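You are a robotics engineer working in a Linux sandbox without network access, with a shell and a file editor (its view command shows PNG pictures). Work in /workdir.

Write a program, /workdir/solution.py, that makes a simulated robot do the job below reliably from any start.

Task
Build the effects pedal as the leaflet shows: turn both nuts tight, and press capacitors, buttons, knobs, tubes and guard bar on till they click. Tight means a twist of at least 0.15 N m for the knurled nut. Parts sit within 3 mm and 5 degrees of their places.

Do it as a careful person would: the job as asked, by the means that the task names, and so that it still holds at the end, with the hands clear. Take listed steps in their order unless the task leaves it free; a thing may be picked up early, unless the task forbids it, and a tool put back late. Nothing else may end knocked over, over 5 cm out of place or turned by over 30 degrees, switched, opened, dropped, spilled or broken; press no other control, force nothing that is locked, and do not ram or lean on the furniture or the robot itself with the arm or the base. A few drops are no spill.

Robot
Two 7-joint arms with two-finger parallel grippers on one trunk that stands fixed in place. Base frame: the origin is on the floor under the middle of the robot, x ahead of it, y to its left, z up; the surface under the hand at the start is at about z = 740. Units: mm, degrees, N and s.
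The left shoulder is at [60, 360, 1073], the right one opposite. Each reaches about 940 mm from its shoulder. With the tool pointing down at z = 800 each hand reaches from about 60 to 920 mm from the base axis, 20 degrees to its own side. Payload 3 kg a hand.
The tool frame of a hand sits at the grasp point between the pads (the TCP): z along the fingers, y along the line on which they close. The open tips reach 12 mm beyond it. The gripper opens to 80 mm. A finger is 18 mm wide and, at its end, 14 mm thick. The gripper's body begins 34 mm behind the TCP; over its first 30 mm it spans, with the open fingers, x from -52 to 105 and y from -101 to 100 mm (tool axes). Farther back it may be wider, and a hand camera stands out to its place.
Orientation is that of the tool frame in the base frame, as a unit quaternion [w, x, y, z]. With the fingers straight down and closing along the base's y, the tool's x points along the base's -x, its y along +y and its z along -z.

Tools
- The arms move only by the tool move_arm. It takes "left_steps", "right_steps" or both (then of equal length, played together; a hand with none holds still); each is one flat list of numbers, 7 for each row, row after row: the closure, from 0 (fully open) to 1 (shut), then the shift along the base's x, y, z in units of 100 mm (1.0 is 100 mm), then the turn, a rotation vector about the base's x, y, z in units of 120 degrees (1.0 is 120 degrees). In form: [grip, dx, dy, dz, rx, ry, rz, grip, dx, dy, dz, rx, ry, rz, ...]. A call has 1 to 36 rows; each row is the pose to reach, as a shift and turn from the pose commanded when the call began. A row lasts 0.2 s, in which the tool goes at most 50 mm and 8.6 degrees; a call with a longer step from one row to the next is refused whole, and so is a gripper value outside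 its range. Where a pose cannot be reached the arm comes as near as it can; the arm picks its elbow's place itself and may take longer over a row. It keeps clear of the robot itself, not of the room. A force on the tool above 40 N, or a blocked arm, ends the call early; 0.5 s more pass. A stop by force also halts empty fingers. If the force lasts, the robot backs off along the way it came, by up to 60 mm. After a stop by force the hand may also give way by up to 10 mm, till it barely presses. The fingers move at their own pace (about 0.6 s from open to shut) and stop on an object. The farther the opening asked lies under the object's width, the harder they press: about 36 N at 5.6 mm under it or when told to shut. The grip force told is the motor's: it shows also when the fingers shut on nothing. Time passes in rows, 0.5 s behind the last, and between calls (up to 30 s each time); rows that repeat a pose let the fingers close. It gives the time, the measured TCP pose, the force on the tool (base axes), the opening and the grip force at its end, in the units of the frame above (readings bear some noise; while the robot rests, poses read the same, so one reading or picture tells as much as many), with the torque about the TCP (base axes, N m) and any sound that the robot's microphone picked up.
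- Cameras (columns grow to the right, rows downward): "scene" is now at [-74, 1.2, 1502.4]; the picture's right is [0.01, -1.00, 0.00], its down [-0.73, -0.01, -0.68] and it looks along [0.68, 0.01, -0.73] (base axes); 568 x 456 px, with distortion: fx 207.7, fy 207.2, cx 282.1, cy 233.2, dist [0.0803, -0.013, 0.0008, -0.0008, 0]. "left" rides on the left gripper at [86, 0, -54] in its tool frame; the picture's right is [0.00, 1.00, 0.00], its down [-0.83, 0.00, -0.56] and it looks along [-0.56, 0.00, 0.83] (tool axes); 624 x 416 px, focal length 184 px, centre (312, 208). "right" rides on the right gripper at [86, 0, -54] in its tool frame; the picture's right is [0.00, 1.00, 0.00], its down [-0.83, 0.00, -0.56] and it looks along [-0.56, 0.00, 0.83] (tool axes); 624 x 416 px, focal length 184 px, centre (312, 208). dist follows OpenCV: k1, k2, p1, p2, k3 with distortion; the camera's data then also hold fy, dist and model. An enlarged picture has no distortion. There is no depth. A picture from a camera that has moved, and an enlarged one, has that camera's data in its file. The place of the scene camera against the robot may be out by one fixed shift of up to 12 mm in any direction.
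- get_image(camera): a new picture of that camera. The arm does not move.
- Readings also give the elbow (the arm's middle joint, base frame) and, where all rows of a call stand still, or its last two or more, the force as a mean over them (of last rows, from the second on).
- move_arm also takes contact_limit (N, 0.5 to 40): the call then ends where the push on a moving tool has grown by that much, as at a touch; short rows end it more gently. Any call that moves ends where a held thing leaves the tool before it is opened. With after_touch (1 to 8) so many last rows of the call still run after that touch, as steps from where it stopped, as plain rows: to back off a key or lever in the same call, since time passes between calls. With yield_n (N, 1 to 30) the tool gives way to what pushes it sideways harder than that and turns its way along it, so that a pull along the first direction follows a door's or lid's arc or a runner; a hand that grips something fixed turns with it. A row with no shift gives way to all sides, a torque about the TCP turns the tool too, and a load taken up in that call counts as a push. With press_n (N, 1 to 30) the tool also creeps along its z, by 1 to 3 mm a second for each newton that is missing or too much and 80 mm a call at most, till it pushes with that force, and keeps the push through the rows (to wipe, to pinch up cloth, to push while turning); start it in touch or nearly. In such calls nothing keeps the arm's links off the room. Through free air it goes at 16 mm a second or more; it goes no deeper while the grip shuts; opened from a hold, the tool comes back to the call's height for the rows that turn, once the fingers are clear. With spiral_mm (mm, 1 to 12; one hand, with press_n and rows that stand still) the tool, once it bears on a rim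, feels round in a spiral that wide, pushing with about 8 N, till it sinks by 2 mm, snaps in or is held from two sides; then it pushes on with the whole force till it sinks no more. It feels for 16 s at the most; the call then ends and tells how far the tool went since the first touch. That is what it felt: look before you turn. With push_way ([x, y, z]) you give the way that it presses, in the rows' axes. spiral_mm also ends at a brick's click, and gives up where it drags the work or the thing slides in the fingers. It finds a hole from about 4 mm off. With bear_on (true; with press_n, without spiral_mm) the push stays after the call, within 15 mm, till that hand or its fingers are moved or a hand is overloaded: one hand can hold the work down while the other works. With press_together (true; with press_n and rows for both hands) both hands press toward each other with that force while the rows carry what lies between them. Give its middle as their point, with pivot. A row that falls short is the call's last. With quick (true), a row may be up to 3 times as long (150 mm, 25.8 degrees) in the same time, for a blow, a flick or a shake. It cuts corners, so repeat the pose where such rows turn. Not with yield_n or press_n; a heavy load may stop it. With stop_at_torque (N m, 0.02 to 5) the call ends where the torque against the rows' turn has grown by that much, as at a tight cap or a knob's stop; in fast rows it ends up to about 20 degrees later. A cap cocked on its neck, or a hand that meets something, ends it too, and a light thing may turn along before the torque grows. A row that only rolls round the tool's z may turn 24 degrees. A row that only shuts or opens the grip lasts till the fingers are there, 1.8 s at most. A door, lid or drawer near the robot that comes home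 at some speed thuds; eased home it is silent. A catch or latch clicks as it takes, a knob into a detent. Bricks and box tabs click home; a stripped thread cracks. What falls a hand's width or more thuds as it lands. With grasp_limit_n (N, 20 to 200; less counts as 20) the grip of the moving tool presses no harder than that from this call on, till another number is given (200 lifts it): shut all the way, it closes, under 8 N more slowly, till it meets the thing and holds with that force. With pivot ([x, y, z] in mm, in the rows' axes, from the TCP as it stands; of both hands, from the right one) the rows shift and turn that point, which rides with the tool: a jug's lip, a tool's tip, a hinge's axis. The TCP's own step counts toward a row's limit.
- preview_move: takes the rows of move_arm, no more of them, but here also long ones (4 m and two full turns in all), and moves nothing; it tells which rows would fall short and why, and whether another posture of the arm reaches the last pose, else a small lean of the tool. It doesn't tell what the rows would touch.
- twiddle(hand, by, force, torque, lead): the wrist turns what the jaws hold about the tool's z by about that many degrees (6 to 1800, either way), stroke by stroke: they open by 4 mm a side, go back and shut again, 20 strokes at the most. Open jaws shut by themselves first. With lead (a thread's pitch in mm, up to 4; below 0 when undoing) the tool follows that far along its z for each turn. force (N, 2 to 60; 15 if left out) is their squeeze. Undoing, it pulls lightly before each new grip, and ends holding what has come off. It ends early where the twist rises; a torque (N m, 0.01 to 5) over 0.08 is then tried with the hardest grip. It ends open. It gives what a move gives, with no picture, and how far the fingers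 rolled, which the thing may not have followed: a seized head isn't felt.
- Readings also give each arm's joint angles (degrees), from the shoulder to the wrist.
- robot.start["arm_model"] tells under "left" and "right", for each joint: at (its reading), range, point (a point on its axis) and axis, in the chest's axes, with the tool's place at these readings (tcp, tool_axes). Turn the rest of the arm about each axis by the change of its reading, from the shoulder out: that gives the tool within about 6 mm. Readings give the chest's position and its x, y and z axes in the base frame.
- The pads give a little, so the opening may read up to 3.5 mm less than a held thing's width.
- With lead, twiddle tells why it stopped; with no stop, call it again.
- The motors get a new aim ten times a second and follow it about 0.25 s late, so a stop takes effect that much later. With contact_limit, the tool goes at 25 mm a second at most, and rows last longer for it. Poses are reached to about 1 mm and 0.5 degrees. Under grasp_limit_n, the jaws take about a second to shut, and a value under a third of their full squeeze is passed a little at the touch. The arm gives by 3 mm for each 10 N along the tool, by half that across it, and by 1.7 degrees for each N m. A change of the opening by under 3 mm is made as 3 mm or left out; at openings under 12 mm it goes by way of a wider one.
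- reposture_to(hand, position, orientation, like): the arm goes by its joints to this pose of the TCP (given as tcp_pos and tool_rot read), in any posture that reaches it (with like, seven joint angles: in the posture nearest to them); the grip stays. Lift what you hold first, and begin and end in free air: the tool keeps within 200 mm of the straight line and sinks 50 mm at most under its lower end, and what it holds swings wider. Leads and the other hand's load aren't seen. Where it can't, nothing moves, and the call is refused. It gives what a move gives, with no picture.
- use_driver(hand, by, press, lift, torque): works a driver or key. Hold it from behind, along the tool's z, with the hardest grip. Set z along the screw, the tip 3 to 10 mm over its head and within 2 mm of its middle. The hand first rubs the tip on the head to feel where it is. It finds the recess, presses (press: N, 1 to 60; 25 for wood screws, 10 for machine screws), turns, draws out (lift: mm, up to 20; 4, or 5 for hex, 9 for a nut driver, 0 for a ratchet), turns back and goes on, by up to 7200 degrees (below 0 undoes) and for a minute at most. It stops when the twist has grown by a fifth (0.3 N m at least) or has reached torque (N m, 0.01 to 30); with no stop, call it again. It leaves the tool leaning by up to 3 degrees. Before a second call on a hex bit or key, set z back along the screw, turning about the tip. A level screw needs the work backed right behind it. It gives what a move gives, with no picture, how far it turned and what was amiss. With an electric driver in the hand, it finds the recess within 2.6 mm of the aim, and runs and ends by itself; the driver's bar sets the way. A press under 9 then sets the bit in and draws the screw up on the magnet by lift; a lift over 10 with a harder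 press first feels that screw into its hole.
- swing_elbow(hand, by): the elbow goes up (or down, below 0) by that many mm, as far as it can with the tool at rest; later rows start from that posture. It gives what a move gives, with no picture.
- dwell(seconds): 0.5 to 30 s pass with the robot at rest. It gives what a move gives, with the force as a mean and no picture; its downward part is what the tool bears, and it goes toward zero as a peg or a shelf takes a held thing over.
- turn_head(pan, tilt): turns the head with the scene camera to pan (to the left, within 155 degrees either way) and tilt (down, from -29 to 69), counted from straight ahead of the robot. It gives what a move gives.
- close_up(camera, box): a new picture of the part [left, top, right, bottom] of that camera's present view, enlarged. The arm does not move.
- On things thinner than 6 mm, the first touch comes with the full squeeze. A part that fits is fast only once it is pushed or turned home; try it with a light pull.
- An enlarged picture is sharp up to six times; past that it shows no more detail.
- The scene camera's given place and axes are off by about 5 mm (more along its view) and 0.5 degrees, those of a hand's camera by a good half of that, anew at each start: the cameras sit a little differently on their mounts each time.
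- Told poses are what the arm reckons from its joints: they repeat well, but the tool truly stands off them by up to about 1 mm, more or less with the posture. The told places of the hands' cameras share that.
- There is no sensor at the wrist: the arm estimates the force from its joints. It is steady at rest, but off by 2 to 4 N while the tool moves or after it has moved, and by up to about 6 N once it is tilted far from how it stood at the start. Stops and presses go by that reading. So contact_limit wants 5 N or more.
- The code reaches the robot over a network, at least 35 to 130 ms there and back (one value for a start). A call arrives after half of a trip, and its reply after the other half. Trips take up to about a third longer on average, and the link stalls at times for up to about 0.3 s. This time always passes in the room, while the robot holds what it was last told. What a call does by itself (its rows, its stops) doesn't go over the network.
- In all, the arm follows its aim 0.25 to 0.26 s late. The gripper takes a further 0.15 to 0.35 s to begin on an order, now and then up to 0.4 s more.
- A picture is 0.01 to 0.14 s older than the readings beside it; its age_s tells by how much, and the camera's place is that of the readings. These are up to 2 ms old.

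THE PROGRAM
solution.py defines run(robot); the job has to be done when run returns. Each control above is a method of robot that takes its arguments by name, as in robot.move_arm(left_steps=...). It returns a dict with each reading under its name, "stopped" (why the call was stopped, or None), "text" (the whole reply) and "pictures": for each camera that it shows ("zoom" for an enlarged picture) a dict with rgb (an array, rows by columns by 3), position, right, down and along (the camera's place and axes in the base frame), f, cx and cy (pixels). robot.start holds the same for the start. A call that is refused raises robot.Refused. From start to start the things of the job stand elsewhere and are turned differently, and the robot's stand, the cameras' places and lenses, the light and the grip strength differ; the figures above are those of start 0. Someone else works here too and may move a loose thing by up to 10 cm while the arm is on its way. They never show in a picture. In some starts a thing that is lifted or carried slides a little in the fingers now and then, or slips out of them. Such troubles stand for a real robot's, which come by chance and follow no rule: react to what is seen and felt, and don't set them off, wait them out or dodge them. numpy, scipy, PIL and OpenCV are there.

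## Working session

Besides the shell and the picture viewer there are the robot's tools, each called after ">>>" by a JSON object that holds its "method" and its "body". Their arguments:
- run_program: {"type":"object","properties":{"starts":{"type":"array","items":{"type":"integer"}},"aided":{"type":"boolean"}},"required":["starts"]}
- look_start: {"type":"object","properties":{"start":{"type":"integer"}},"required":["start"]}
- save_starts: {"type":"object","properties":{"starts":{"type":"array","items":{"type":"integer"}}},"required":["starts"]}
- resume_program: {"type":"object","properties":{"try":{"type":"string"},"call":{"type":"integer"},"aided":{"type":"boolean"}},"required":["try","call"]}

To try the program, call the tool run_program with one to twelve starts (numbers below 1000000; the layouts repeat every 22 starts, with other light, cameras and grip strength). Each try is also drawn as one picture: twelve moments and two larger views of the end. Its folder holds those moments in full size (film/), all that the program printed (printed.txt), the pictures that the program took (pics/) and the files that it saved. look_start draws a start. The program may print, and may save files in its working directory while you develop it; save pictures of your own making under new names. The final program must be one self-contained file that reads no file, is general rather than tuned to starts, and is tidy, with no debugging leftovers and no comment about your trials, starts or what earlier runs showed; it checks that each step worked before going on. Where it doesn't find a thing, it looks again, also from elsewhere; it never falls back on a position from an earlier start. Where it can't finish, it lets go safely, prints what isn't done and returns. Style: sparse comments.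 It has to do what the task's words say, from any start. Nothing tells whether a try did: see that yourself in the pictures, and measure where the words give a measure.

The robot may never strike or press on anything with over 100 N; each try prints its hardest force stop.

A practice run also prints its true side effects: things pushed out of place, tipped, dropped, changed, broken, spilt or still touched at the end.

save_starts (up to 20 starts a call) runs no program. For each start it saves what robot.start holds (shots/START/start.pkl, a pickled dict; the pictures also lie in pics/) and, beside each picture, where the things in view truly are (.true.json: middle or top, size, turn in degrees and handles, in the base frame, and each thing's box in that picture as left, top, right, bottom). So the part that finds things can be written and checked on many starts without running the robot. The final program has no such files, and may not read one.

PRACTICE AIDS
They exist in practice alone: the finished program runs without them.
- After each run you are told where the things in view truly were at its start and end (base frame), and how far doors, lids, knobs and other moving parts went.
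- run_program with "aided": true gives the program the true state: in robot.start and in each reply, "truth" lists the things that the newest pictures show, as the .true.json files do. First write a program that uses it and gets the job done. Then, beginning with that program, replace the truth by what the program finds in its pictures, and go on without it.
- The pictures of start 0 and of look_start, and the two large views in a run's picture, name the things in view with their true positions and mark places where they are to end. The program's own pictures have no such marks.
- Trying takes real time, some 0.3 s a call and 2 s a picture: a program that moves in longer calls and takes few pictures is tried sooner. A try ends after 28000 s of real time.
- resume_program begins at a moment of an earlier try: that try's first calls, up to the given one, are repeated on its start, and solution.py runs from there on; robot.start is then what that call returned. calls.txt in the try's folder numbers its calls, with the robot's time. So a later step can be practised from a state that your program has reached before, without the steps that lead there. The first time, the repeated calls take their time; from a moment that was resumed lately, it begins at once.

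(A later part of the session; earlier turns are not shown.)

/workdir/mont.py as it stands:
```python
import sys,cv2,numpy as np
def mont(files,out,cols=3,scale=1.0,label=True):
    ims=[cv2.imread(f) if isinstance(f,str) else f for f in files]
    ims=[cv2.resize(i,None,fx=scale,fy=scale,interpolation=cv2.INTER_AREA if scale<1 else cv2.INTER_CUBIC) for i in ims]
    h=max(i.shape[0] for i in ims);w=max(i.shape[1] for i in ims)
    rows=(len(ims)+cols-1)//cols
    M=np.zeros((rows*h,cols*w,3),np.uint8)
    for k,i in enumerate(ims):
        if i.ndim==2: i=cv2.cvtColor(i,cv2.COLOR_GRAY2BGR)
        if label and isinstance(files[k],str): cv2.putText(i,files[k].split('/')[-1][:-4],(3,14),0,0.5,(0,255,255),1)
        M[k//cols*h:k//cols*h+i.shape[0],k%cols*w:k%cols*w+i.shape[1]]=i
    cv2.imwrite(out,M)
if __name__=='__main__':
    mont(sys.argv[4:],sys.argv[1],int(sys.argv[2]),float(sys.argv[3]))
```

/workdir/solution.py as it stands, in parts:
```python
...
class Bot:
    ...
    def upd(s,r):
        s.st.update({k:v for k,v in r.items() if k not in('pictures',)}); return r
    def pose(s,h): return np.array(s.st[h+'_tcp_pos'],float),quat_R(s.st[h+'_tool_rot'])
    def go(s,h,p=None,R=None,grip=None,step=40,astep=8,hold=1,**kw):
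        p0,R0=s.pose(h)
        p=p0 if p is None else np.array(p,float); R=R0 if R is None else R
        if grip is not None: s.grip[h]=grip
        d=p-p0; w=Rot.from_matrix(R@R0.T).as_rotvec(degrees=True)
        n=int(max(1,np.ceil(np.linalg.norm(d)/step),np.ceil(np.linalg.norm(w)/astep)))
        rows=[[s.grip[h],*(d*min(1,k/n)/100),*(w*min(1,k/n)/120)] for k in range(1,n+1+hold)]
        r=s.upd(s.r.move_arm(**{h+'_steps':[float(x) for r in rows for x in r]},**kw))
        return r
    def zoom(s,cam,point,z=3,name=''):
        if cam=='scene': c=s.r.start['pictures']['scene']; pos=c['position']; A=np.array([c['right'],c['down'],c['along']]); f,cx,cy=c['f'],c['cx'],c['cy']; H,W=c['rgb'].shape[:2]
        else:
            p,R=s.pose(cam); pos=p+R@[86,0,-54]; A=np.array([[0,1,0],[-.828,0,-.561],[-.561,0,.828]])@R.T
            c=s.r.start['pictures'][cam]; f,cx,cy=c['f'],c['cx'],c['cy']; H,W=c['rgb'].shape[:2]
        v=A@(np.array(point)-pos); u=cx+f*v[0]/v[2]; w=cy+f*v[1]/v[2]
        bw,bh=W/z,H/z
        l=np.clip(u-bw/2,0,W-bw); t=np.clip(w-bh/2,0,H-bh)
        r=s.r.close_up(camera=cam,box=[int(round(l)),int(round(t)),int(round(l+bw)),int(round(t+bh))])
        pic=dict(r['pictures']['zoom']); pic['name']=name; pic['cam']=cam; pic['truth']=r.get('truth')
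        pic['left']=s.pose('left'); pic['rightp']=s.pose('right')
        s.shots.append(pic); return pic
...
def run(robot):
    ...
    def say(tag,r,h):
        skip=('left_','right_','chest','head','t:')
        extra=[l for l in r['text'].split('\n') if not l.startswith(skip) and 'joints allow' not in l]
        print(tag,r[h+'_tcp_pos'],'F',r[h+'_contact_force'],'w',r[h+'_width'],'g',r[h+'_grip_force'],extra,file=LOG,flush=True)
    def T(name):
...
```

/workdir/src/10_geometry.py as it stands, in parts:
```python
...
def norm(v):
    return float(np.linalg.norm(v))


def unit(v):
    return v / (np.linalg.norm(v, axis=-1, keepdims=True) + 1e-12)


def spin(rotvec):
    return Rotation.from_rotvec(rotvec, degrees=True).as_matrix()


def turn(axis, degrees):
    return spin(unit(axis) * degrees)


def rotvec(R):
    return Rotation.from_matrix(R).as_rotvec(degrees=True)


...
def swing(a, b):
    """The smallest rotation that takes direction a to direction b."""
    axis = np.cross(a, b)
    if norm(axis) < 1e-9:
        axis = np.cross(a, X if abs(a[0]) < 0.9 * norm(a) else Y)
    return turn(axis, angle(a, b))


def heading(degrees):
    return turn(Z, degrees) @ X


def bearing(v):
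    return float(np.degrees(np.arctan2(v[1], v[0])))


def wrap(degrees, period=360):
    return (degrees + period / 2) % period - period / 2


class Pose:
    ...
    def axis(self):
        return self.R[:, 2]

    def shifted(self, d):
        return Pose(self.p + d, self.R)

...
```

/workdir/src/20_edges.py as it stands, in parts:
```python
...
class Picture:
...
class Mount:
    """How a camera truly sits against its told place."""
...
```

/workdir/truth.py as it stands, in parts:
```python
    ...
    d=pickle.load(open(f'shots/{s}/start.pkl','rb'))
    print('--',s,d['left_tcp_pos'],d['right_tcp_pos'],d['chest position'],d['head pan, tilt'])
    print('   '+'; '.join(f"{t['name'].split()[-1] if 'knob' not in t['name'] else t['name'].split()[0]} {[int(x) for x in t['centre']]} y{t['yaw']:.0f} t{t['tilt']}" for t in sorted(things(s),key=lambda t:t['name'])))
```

```bash
cd /workdir; R=$(ls -d runs/* | tail -1); cat $R/log.txt | cut -c1-330; python3 mont.py /tmp/m.png 4 0.75 $R/pics/*zoom.png
```

```text
park [449.4, -400.2, 999.9] F [0.9, 1.5, 2.2] w 79.9 g 0.0 []
a [569.1, 41.8, 868.6] F [-2.1, -1.1, -1.8] w 40.0 g 0.1 []
a [568.4, 41.6, 794.3] F [-1.6, -0.1, -0.3] w 40.0 g 0.0 []
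grip [568.1, 41.8, 794.3] F [-1.5, -0.2, -0.4] w 19.8 g 38.8 []
pull [560.2, 42.5, 794.2] F [-1.2, 1.0, -1.6] w 19.8 g 39.2 []
open [560.2, 42.5, 794.2] F [-2.1, 1.2, -1.3] w 40.0 g 0.0 []
up [558.5, 42.3, 868.3] F [-0.8, -0.3, -0.7] w 40.0 g 0.1 []
   truth [('pedal base', [597.0, -9.0, 783.0], -90.0, 0)]
   truth [('circuit board', [500.0, 235.0, 778.0], -90.0, 0)]
a [514.4, 234.7, 857.3] F [-1.4, -1.9, 0.8] w 79.9 g 0.0 []
a [513.5, 234.9, 795.6] F [-1.9, -0.7, -1.8] w 79.9 g 0.1 []
a fine [514.4, 234.7, 796.8] F [-2.1, -1.2, -1.6] w 79.9 g 0.0 []
dn [513.7, 234.5, 777.2] F [-2.0, -1.4, 3.2] w 79.6 g 0.0 []
grip [513.5, 234.8, 777.2] F [-2.0, -1.3, 1.3] w 69.5 g 38.8 []
up [514.2, 235.2, 865.9] F [-3.1, -0.8, -2.3] w 69.5 g 38.9 []
   truth [('circuit board', [500.0, 236.0, 867.0], -90.0, 0)]
over [637.0, -8.5, 859.0] F [-3.2, -0.1, -1.7] w 69.5 g 38.5 []
over [636.8, -9.4, 799.8] F [-5.3, -0.9, -1.9] w 69.5 g 39.2 []
over fine [637.6, -9.3, 800.4] F [-4.9, -1.2, -2.0] w 69.5 g 39.3 []
dn [636.6, -8.8, 786.2] F [-2.9, -1.2, 0.1] w 69.5 g 39.2 ["stopped in row 10 (left hand): the force on the tool changed by as much as was asked; the commanded pose now lies on the row's line, as far along as the tool got"]
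open [636.6, -8.8, 786.2] F [-2.5, -1.4, -0.4] w 79.9 g 0.1 []
up [636.8, -9.2, 868.7] F [-2.4, -0.8, -3.0] w 79.9 g 0.2 []
   truth [('circuit board', [623.0, -9.0, 787.0], -90.0, 0)]
park [449.9, 400.3, 999.9] F [-2.1, -0.4, -1.0] w 79.9 g 0.1 []
   truth [('blue capacitor', [557.0, 128.0, 756.0], 40.0, 90), ('blue capacitor', [639.0, -190.0, 756.0], 91.0, 90)]
a [639.2, -189.3, 836.0] F [1.6, 1.7, 0.6] w 30.2 g 0.0 []
   truth [('blue capacitor', [557.0, 128.0, 756.0], 40.0, 90), ('blue capacitor', [639.0, -190.0, 756.0], 91.0, 90)]
a [639.0, -190.8, 836.1] F [1.7, 1.7, 0.3] w 30.2 g 0.1 []
dn [644.1, -193.3, 777.1] F [-0.3, -0.4, 26.5] w 30.2 g 0.0 []
grip [644.3, -192.9, 776.9] F [-0.3, 0.0, 26.9] w 0.0 g 28.8 []
up [633.4, -192.0, 891.6] F [2.0, -0.6, -1.4] w 0.0 g 29.1 []
[[-0.    1.    0.  ]
 [ 0.71  0.    0.71]
 [ 0.71  0.   -0.71]] [[-0.   -1.    0.  ]
 [-0.71  0.   -0.71]
 [ 0.71 -0.   -0.71]]
hg [480.4, -80.4, 920.4] F [1.5, -1.2, 2.5] w 0.0 g 29.1 []
hg [479.0, 0.3, 919.3] F [-0.7, 1.3, -0.1] w 0.0 g 28.5 []
hg fine [480.8, 0.2, 920.2] F [0.9, 0.6, 0.4] w 0.0 g 29.2 []
[-49.2, 67.2, 74.2, 135.6, -65.5, 19.1, -203.3] [-49.2, 67.2, 74.2, 135.6, -65.5, 19.1, -203.3]
ht [479.2, 114.5, 959.8] F [-14.9, 26.5, 4.5] w 29.5 g 0.0 []
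ht [480.4, 84.3, 944.0] F [-2.1, 1.6, -2.1] w 29.5 g 0.1 ['stops so far: 1, the hardest at 47 N', 'stopped in row 4 (left hand): the force on the tool passed its limit at 47 N (the readings are from after the stop) (hand on the other arm); the commanded pose is now the measured one']
ht fine [481.3, 22.3, 926.8] F [-4.6, 19.3, -9.6] w 29.5 g 0.1 ['stops so far: 1, the hardest at 47 N']
[-84.7, -18.8, 114.7, 136.1, 91.7, 52.3, 52.1]
in [485.8, 2.4, 915.0] F [-0.6, 0.8, -0.9] w 29.5 g 0.0 ['stops so far: 2, the hardest at 47 N', 'stopped in row 9 (left hand): the force on the tool passed its limit at 40 N (the readings are from after the stop) (hand on the other arm); the commanded pose is now the measured one']
grip [485.3, 2.3, 914.9] F [-2.5, 0.6, -0.9] w 0.0 g 29.9 ['stops so far: 2, the hardest at 47 N']
open [495.4, -25.3, 927.2] F [-0.6, 2.2, -1.1] w 29.9 g 0.1 ['stops so far: 2, the hardest at 47 N']
out [479.5, 15.8, 928.3] F [-4.5, 1.0, -0.6] w 0.0 g 29.6 ['stops so far: 2, the hardest at 47 N']
park [491.9, -41.8, 931.0] F [-0.4, 0.6, 0.4] w 29.9 g 0.0 ['right hand out of reach, approached as far as the arm can: row 1 (row 1: joint 2, 7 at its end (1 is at the shoulder); short by 10.0 mm and 3.0 degrees)', 'stops so far: 2, the hardest at 47 N']
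over [637.4, 43.8, 898.5] F [-1.5, 0.2, -1.6] w 0.0 g 30.6 ['stops so far: 2, the hardest at 47 N']
over [637.1, 43.8, 881.3] F [-2.1, 0.1, -2.3] w 0.0 g 30.1 ['left hand out of reach, approached as far as the arm can: row 1 (row 1: the arm would meet the other arm; short by 15.0 mm and 0.0 degrees)', 'stops so far: 2, the hardest at 47 N']
over fine [636.8, 43.6, 881.2] F [-2.1, 0.2, -1.8] w 0.0 g 30.0 ['left hand out of reach, approached as far as the arm can: row 1 (row 1: the arm would meet the other arm; short by 27.0 mm and 0.0 degrees)', 'stops so far: 2, the hardest at 47 N']
press [637.0, 44.1, 867.0] F [-2.3, -1.8, -0.7] w 0.0 g 30.5 ["left hand out of reach, approached as far as the arm can: row 3 (row 3: the arm would meet the robot's body; short by 0.0 mm and 0.0 degrees)", 'stops so far: 3, the hardest at 47 N', 'stopped in row 3 (left hand): the arm was blocked (arm near the other arm); the co
   truth [('blue capacitor', [557.0, 128.0, 756.0], 40.0, 90), ('blue capacitor', [639.0, -190.0, 756.0], 91.0, 90)]
open [637.0, 44.1, 867.0] F [-2.3, -1.7, -0.8] w 24.1 g 0.1 ['stops so far: 3, the hardest at 47 N']
up [637.0, 44.2, 899.1] F [-3.7, -1.0, -2.2] w 24.1 g 0.1 ['stops so far: 3, the hardest at 47 N']
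   truth [('blue capacitor', [557.0, 128.0, 756.0], 40.0, 90), ('blue capacitor', [639.0, -190.0, 756.0], 91.0, 90)]
   truth [('pedal cover', [640.0, 235.0, 772.0], -90.0, 0)]
a [696.5, 259.1, 854.9] F [-1.6, -2.4, -0.4] w 19.1 g 0.0 ['stops so far: 3, the hardest at 47 N']
a [696.8, 258.0, 806.5] F [-1.8, 0.6, -0.2] w 19.1 g 0.1 ['stops so far: 3, the hardest at 47 N']
a [695.7, 259.0, 807.8] F [-1.7, -0.7, -0.5] w 19.1 g 0.0 ['stops so far: 3, the hardest at 47 N']
a fine [696.8, 259.1, 806.5] F [-1.0, -1.2, -0.8] w 19.1 g 0.0 ['stops so far: 3, the hardest at 47 N']
dn [697.1, 260.3, 803.1] F [-1.4, -2.3, -1.5] w 19.1 g 0.0 ['stops so far: 3, the hardest at 47 N', "stopped in row 5 (left hand): the force on the tool changed by as much as was asked; the commanded pose now lies on the row's line, as far along as the tool got"]
grip [697.1, 259.1, 803.2] F [-0.8, -2.2, -1.0] w 0.0 g 30.4 ['stops so far: 3, the hardest at 47 N']
up [695.7, 259.3, 884.4] F [-0.8, 1.0, -0.3] w 0.0 g 30.6 ['stops so far: 3, the hardest at 47 N']
   truth [('pedal cover', [640.0, 235.0, 772.0], -90.0, 0)]
over [653.9, 14.5, 885.7] F [-1.6, 0.6, -0.6] w 0.0 g 30.6 ['stops so far: 3, the hardest at 47 N']
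over [653.6, 15.8, 869.5] F [-1.6, -1.4, 0.8] w 0.0 g 30.9 ['stops so far: 3, the hardest at 47 N']
over fine [653.6, 14.7, 869.7] F [-0.8, -0.9, 1.5] w 0.0 g 30.1 ['stops so far: 3, the hardest at 47 N']
dn [653.5, 14.7, 837.2] F [-0.9, -1.1, -0.6] w 0.0 g 30.3 ['left hand out of reach, approached as far as the arm can: row 12 (row 12: the arm would meet the other arm; short by 3.0 mm and 0.0 degrees)', 'stops so far: 3, the hardest at 47 N']
   truth [('pedal cover', [640.0, 235.0, 772.0], -90.0, 0)]
open [653.5, 14.7, 837.3] F [-0.9, -1.0, -0.6] w 19.1 g 0.1 ['stops so far: 3, the hardest at 47 N']
up [653.3, 15.1, 885.5] F [-3.2, -1.8, -0.4] w 19.1 g 0.0 ['stops so far: 3, the hardest at 47 N']
   truth [('pedal cover', [640.0, 235.0, 772.0], -90.0, 0)]
```

View /tmp/m.png

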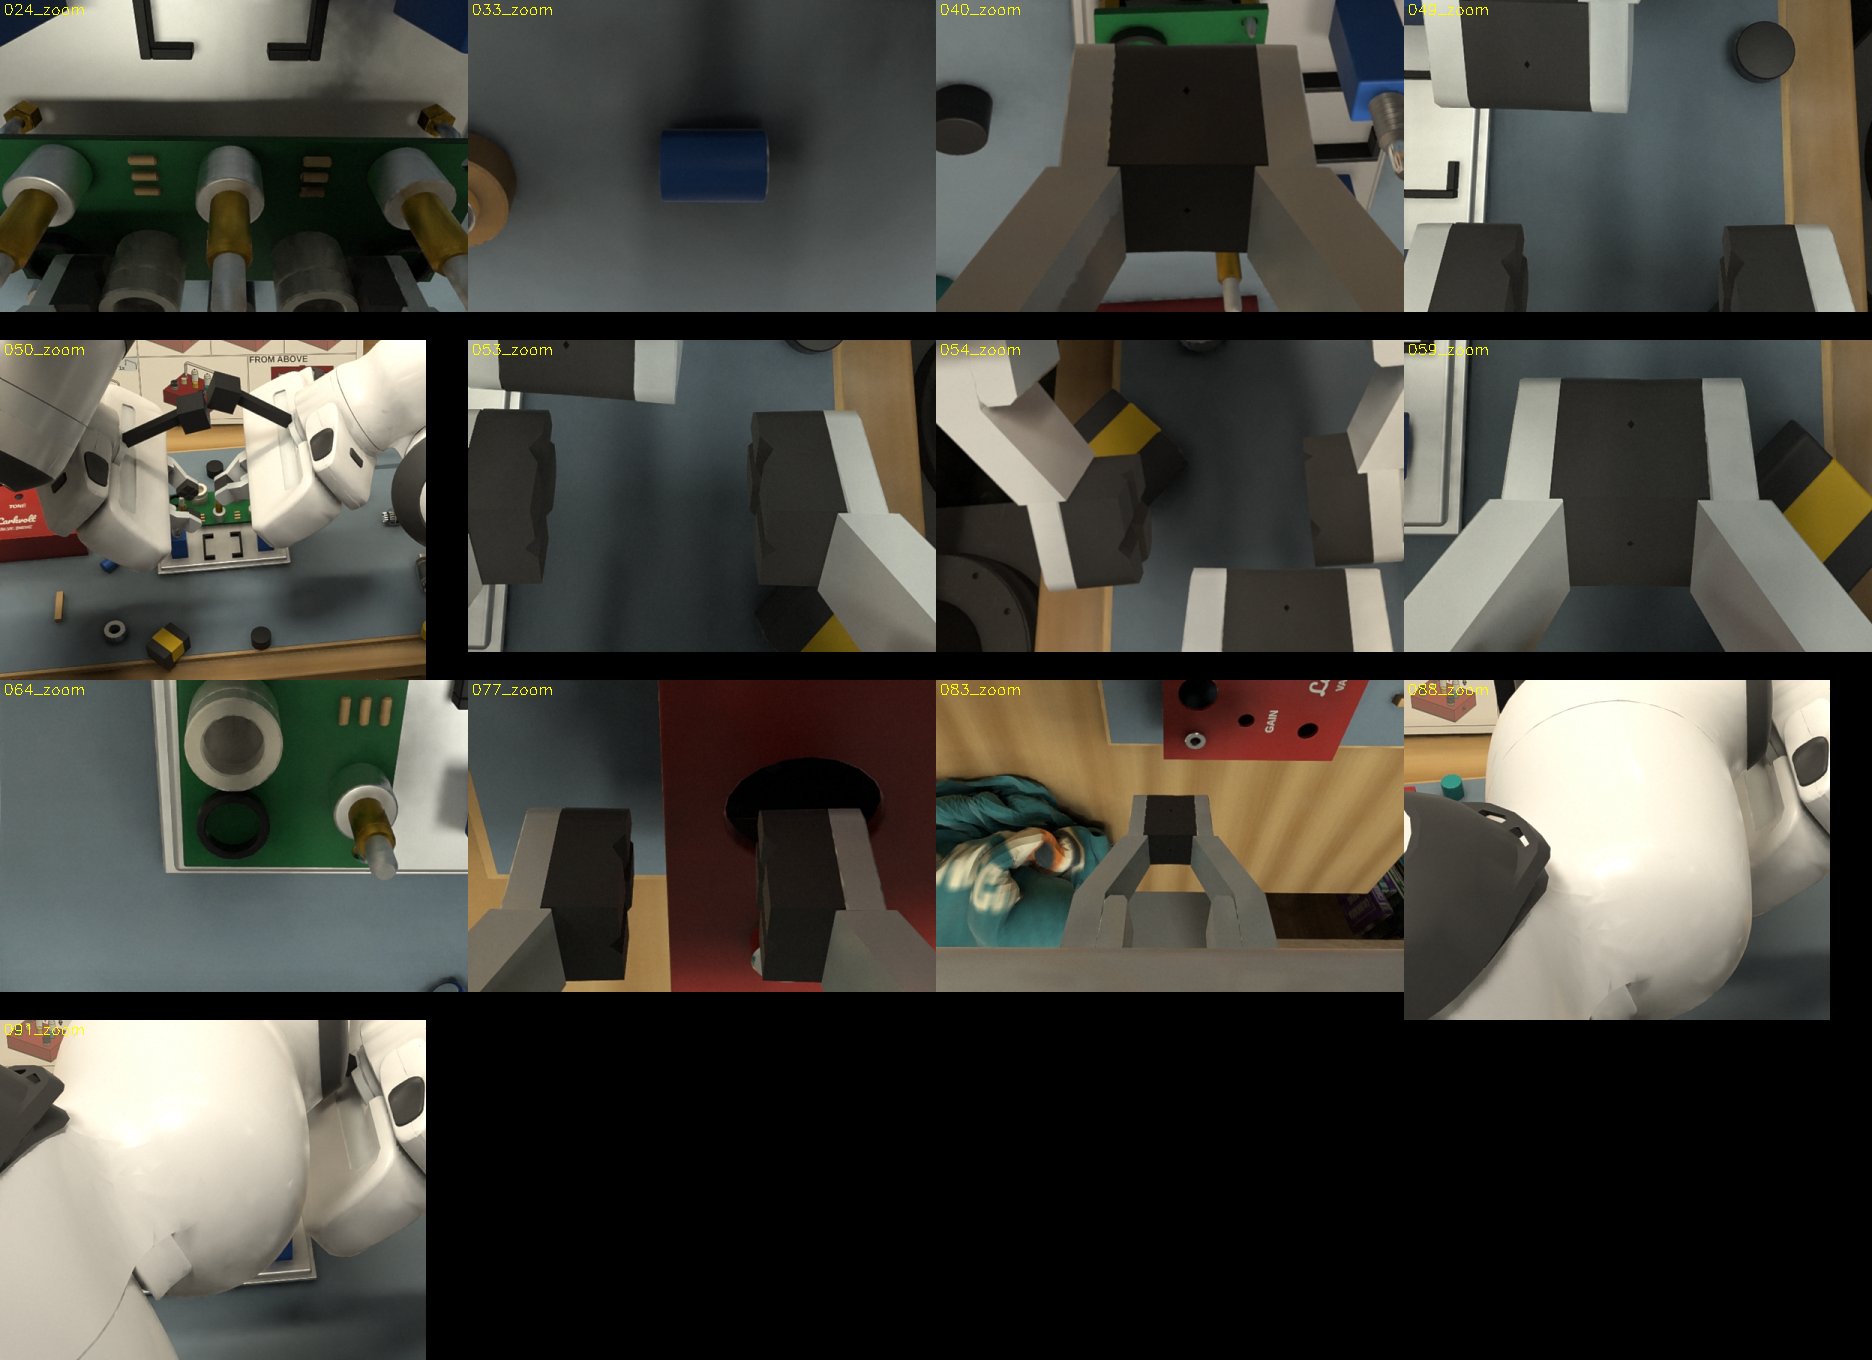

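```bash
cd /workdir
cat > src/30_arms.py <<'E'


# ---------------------------------------------------------------- the arms

DOWN = np.diag([-1.0, 1.0, -1.0])
TIP, PAD, FINGER = 12.1, 8.75, 14.1
EYE = vec(85.7, 0, -53.8)
EYE_AXES = vec([0, 1, 0], [-0.828, 0, -0.561], [-0.561, 0, 0.828]).T


class Trouble(Exception):
    pass


def downward(yaw):
    return turn(Z, yaw) @ DOWN


def finger_solids(width):
    steps = ((0, FINGER, -6.4, TIP), (8, 20, -15, -6.4), (9, 26, -34, -15))
    return [Box((-PAD, PAD), (s * (width / 2 + a), s * (width / 2 + b)), (lo, hi))
            for s in (-1, 1) for a, b, lo, hi in steps]


def hand_solids(width):
    return finger_solids(width) + [Box((-12, 12), (-101, 101), (-50, -34)), Box((-20, 20), (-101, 101), (-110, -50))]


def finger_points(width):
    levels = ((TIP, 4.5, 0, FINGER), (10.8, 7.4, 0, FINGER), (7.5, PAD, 0, FINGER), (3, PAD, 0, FINGER),
              (-2, PAD, 0, FINGER), (-7, PAD, 0, 15), (-14, 10, 12, 20), (-22, 11, 10, 26), (-29, 11, 10, 26))
    return vec(*[(u * x, s * (width / 2 + y), z) for z, x, a, b in levels for s in (-1, 1)
                 for u in (-1, -0.35, 0.35, 1) for y in np.linspace(a, b, 4)])


def body_points():
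    P = [(u * x, y, z) for x, z, end in ((11, -34, 88), (14, -46, 100), (18, -66, 101), (23, -100, 101))
         for u in (-1, 0, 1) for y in np.linspace(-end, end, 21)]
    P += [(x, y, z) for x, z in ((-28, -42), (-40, -42), (-52, -42), (-52, -58), (-52, -74), (-52, -90))
          for y in (-18, -6, 6, 18)]
    P += [(x, y, z) for x, z in ((88, -44), (79, -51), (70, -58), (97, -58), (106, -72), (60, -72), (40, -80))
          for y in (-13, 0, 13)]
    P += [r * heading(a) + z * Z for r, z in ((48, -110), (88, -135), (60, -200)) for a in range(0, 360, 15)]
    return vec(*P)


BODY = body_points()


class Arm:
    def __init__(self, rig, name):
        self.rig, self.robot, self.name = rig, rig.robot, name
        self.side = 1 if name == "left" else -1
        start = self.robot.start
        chest = Pose(start["chest position"], np.array(start["chest axes"]).T)
        self.shoulder = chest @ start["arm_model"][name]["point"][0]
        self.lens = start["pictures"][name]
        self.mount, self.opening, self.parked = Mount(), self.width, False

    def reading(self, key):
        return self.rig.state[f"{self.name}_{key}"]

    @property
    def pose(self):
        w, x, y, z = self.reading("tool_rot")
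        return Pose(self.reading("tcp_pos"), Rotation.from_quat([x, y, z, w]).as_matrix())

    @property
    def width(self):
        return float(self.reading("width"))

    @property
    def force(self):
        return np.array(self.reading("contact_force"), float)

    def azimuth(self, p):
        return bearing(p - self.shoulder)

    def wrist(self, pose):
        """The tool's lean, its yaw, and how far that yaw is from the middle of the last joint's range."""
        lean = swing(-Z, pose.axis)
        middle = self.azimuth(pose.p - 207 * pose.axis) - 45 * self.side
        off = wrap(bearing(-(lean.T @ pose.R)[:, 0]) - middle)
        return rotvec(lean), middle + off, off

    def slack(self, pose):
        """How much further the arm could stretch, in mm."""
        d = pose.p - 207 * pose.axis - self.shoulder
        along = d @ pose.axis
        return 719 - np.hypot(along, norm(d - along * pose.axis) - 88)

    def reaches(self, pose, slack=8):
        outward = unit((pose.p - self.shoulder) * vec(1, 1, 0))
        return (self.slack(pose) > slack and abs(self.wrist(pose)[2]) < 142 and self.side * pose.p[1] > -170
                and pose.axis @ outward > -0.6 and pose.axis[2] < -0.6)

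    def between(self, a, b, shares):
        (lean0, yaw0, _), (lean1, yaw1, _) = self.wrist(a), self.wrist(b)
        return [Pose(a.p + s * (b.p - a.p), spin(lean0 + s * (lean1 - lean0)) @ downward(yaw0 + s * (yaw1 - yaw0)))
                for s in shares]

    def leg(self, a, b, step):
        (lean0, yaw0, _), (lean1, yaw1, _) = self.wrist(a), self.wrist(b)
        n = max(norm(b.p - a.p) / step, (norm(lean1 - lean0) + 1.1 * abs(yaw1 - yaw0)) / 8)
        pace = np.ones(int(np.ceil(n + 1e-6)))
        if n > 2 and step > 10:
            pace = np.r_[0.5, pace[1:], 0.5]
        return self.between(a, b, np.cumsum(pace) / pace.sum())

    def rows(self, poses):
        start = self.pose
        return [float(v) for pose in poses for v in (1 - self.opening / 80, *(start.gap(pose) / np.repeat([100, 120], 3)))]

    def play(self, poses, **options):
        self.parked = False
        return self.rig.call("move_arm", **{self.name + "_steps": self.rows(poses)}, **options)

    def move(self, *goals, step=45, **options):
        """Goes through the goals; tells whether it got to the last one unstopped."""
        path, here = [], self.pose
        for goal in goals:
            path += self.leg(here, goal, step)
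            here = goal
        while path:
            n = 1
            while n < min(35, len(path)) and norm(self.pose.gap(path[n])[3:]) < 160:
                n += 1
            rows, path = path[:n], path[n:]
            reply = self.play(rows + rows[-1:], **options)
            miss = self.pose.gap(rows[-1])
            if reply["stopped"] or norm(miss[:3]) > 4 or norm(miss[3:]) > 1.5:
                return False
        return True

    def shift(self, d, **options):
        return self.move(self.pose.shifted(d), **options)

    def grip(self, opening):
        self.opening = float(np.clip(opening, 0, 80))
        self.play([self.pose] * 3)
        return self.width

    def look(self, points, margin=0.0):
        """An enlarged picture that takes in the points."""
        height, width = self.lens["rgb"].shape[:2]
        v = (self.pose @ Pose(EYE, EYE_AXES) @ self.mount.error).inv @ np.reshape(points, (-1, 3))
        depth = np.maximum(v[:, 2:], 30)
        uv = vec(self.lens["cx"], self.lens["cy"]) + self.lens["f"] * v[:, :2] / depth
        pad = self.lens["f"] * margin / depth * np.linalg.norm(v, axis=1, keepdims=True) / depth
        lo, hi, full = (uv - pad).min(0), (uv + pad).max(0), vec(width, height)
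        size = full * np.clip(((hi - lo) / full).max(), 1 / 6, 1)
        corner = np.clip((lo + hi - size) / 2, 0, full - size)
        reply = self.rig.call("close_up", camera=self.name, box=[int(round(v)) for v in (*corner, *(corner + size))])
        return self.picture(reply["pictures"]["zoom"])

    def picture(self, data):
        blinds = [(arm.pose, hand_solids(arm.width)) for arm in self.rig.arms]
        picture = Picture(data, self.mount, self.pose, blinds)
        picture.arm = self
        note_picture(picture)  #DEV
        return picture


class Rig:
    def __init__(self, robot):
        self.robot, self.state, self.heard = robot, dict(robot.start), ""
        self.arms = self.left, self.right = Arm(self, "left"), Arm(self, "right")

    def other(self, arm):
        return self.right if arm is self.left else self.left

    def call(self, tool, **arguments):
        reply = getattr(self.robot, tool)(**arguments)
        self.state.update(reply)
        self.heard += reply["text"]
        note_call(tool, arguments, reply)  #DEV
        return reply
E
cat > src/05_dev.py <<'E'
import time, pickle, numpy as np
DEV = dict(log=None, n=0, pics=[], tag='', t0=time.time(), truth=None, t=0)
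def log(*a):
    if DEV['log'] is None: DEV['log'] = open('log.txt', 'w') if DEV.get('live') else __import__('sys').stdout
    with np.printoptions(precision=1, suppress=True, linewidth=200):
        print(*[round(float(x), 2) if isinstance(x, (float, np.floating)) else x for x in a], file=DEV['log'], flush=True)
def note_call(tool, args, r):
    DEV['n'] += 1
    if r.get('truth'): DEV['truth'] = r['truth']
    DEV['t'] = r.get('t', DEV['t'])
    if tool == 'close_up': return
    h = args.get('hand') or ('left' if 'left_steps' in args else 'right')
    extra = [l[:170] for l in r['text'].split('\n') if not l.startswith(('left_', 'right_', 'chest', 'head', 't:', 'stops so far')) and 'joints allow' not in l]
    opt = {k: v for k, v in args.items() if not k.endswith('steps') and k not in ('hand', 'position', 'orientation', 'like')}
    log(f"  .{DEV['n']} {tool[:4]} {h[0]}", r.get(h + '_tcp_pos'), 'F', r.get(h + '_contact_force'), 'w', r.get(h + '_width'), 'j', [int(v) for v in r.get(h + '_joint angles', [])], opt or '', *extra)
def note_picture(p):
    p.id = len(DEV['pics'])
    DEV['pics'].append(dict(n=DEV['n'], tag=DEV['tag'], hand=p.arm.name, tool=(p.tool.p, p.tool.R), pos=p.told.p, f=p.f, c=p.centre, mount=(p.mount.error.p, p.mount.error.R),
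        arms=[((a.pose.p, a.pose.R), a.width) for a in p.arm.rig.arms], truth=DEV['truth']))
    pickle.dump(DEV['pics'], open('index.pkl', 'wb'))
E
cat > build.py <<'E'
import sys,glob,re
final='--final' in sys.argv
extra=[a for a in sys.argv[1:] if a.endswith('.py')]
out=''
for f in sorted(glob.glob('/workdir/src/*.py')):
    if final and 'dev' in f: continue
    out+=open(f).read()
for f in extra: out+='\n'+open(f).read()
if final: out=''.join(l for l in out.splitlines(True) if '#DEV' not in l)
else: out+="\nDEV['live']=True\n"
compile(out,'solution.py','exec')
open('/workdir/solution.py','w').write(out); print(len(out.splitlines()),'lines')
E
cat > dev/c1.py <<'E'
def run(robot):
    rig=Rig(robot); T=robot.start['truth']
    B=[np.array(t['centre'])-[0,0,34] for t in T if 'base' in t['name']][0]
    def park(a): a.move(Pose((400,a.side*450,1050),downward(0)))
    for a in rig.arms:
        o=rig.other(a); park(o)
        a.move(Pose((B[0]-40,B[1]+a.side*170,1060),downward(0)))
        DEV['tag']='wide'; a.look([a.pose@vec(0,-900,0),a.pose@vec(0,900,0)])
        DEV['tag']='survey'
        for x in (-120,80):
            for y in (60,270):
                a.look([B+vec(x+u,a.side*y+v,0) for u in(-115,115) for v in(-120,120)])
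        for yaw,lean in ((0,0),(-70*a.side,12),(50*a.side,-12)):
            R=turn(Z,yaw)@turn(Y,lean)@DOWN
            a.move(Pose(B+vec(-15,0,200)-heading(yaw)*40-R@EYE,R))
            DEV['tag']='base'; a.look([B+vec(u,v,w) for u in(-62,62) for v in(-80,80) for w in(0,40)],5)
            if yaw==0: DEV['tag']='pads'; a.look([a.pose@vec(u,v,w) for u in(-9,9) for v in(-55,55) for w in(-7,12)],4)
        for t in sorted(T,key=lambda t:t['centre'][1]):
            c=np.array(t['centre'])
            if 'base' in t['name'] or (c[1]>0)!=(a.side>0): continue
            az=a.azimuth(c); D=norm((c-a.shoulder)[:2]); big=max(t['size'])>100
            for s in(-1,1):
                R=downward(az); p=a.shoulder+heading(az)*min(D+30,750,(B[0]+80-60)/heading(az)[0])+heading(az+90)*s*50; p[2]=B[2]+(170 if big else 125)
                a.move(Pose(p,R)); DEV['tag']='close '+t['name']+' %d %d'%(c[0],c[1]); a.look(c,max(t['size'])*0.6+18)
E
python3 build.py dev/c1.py
```

```text
564 lines
```

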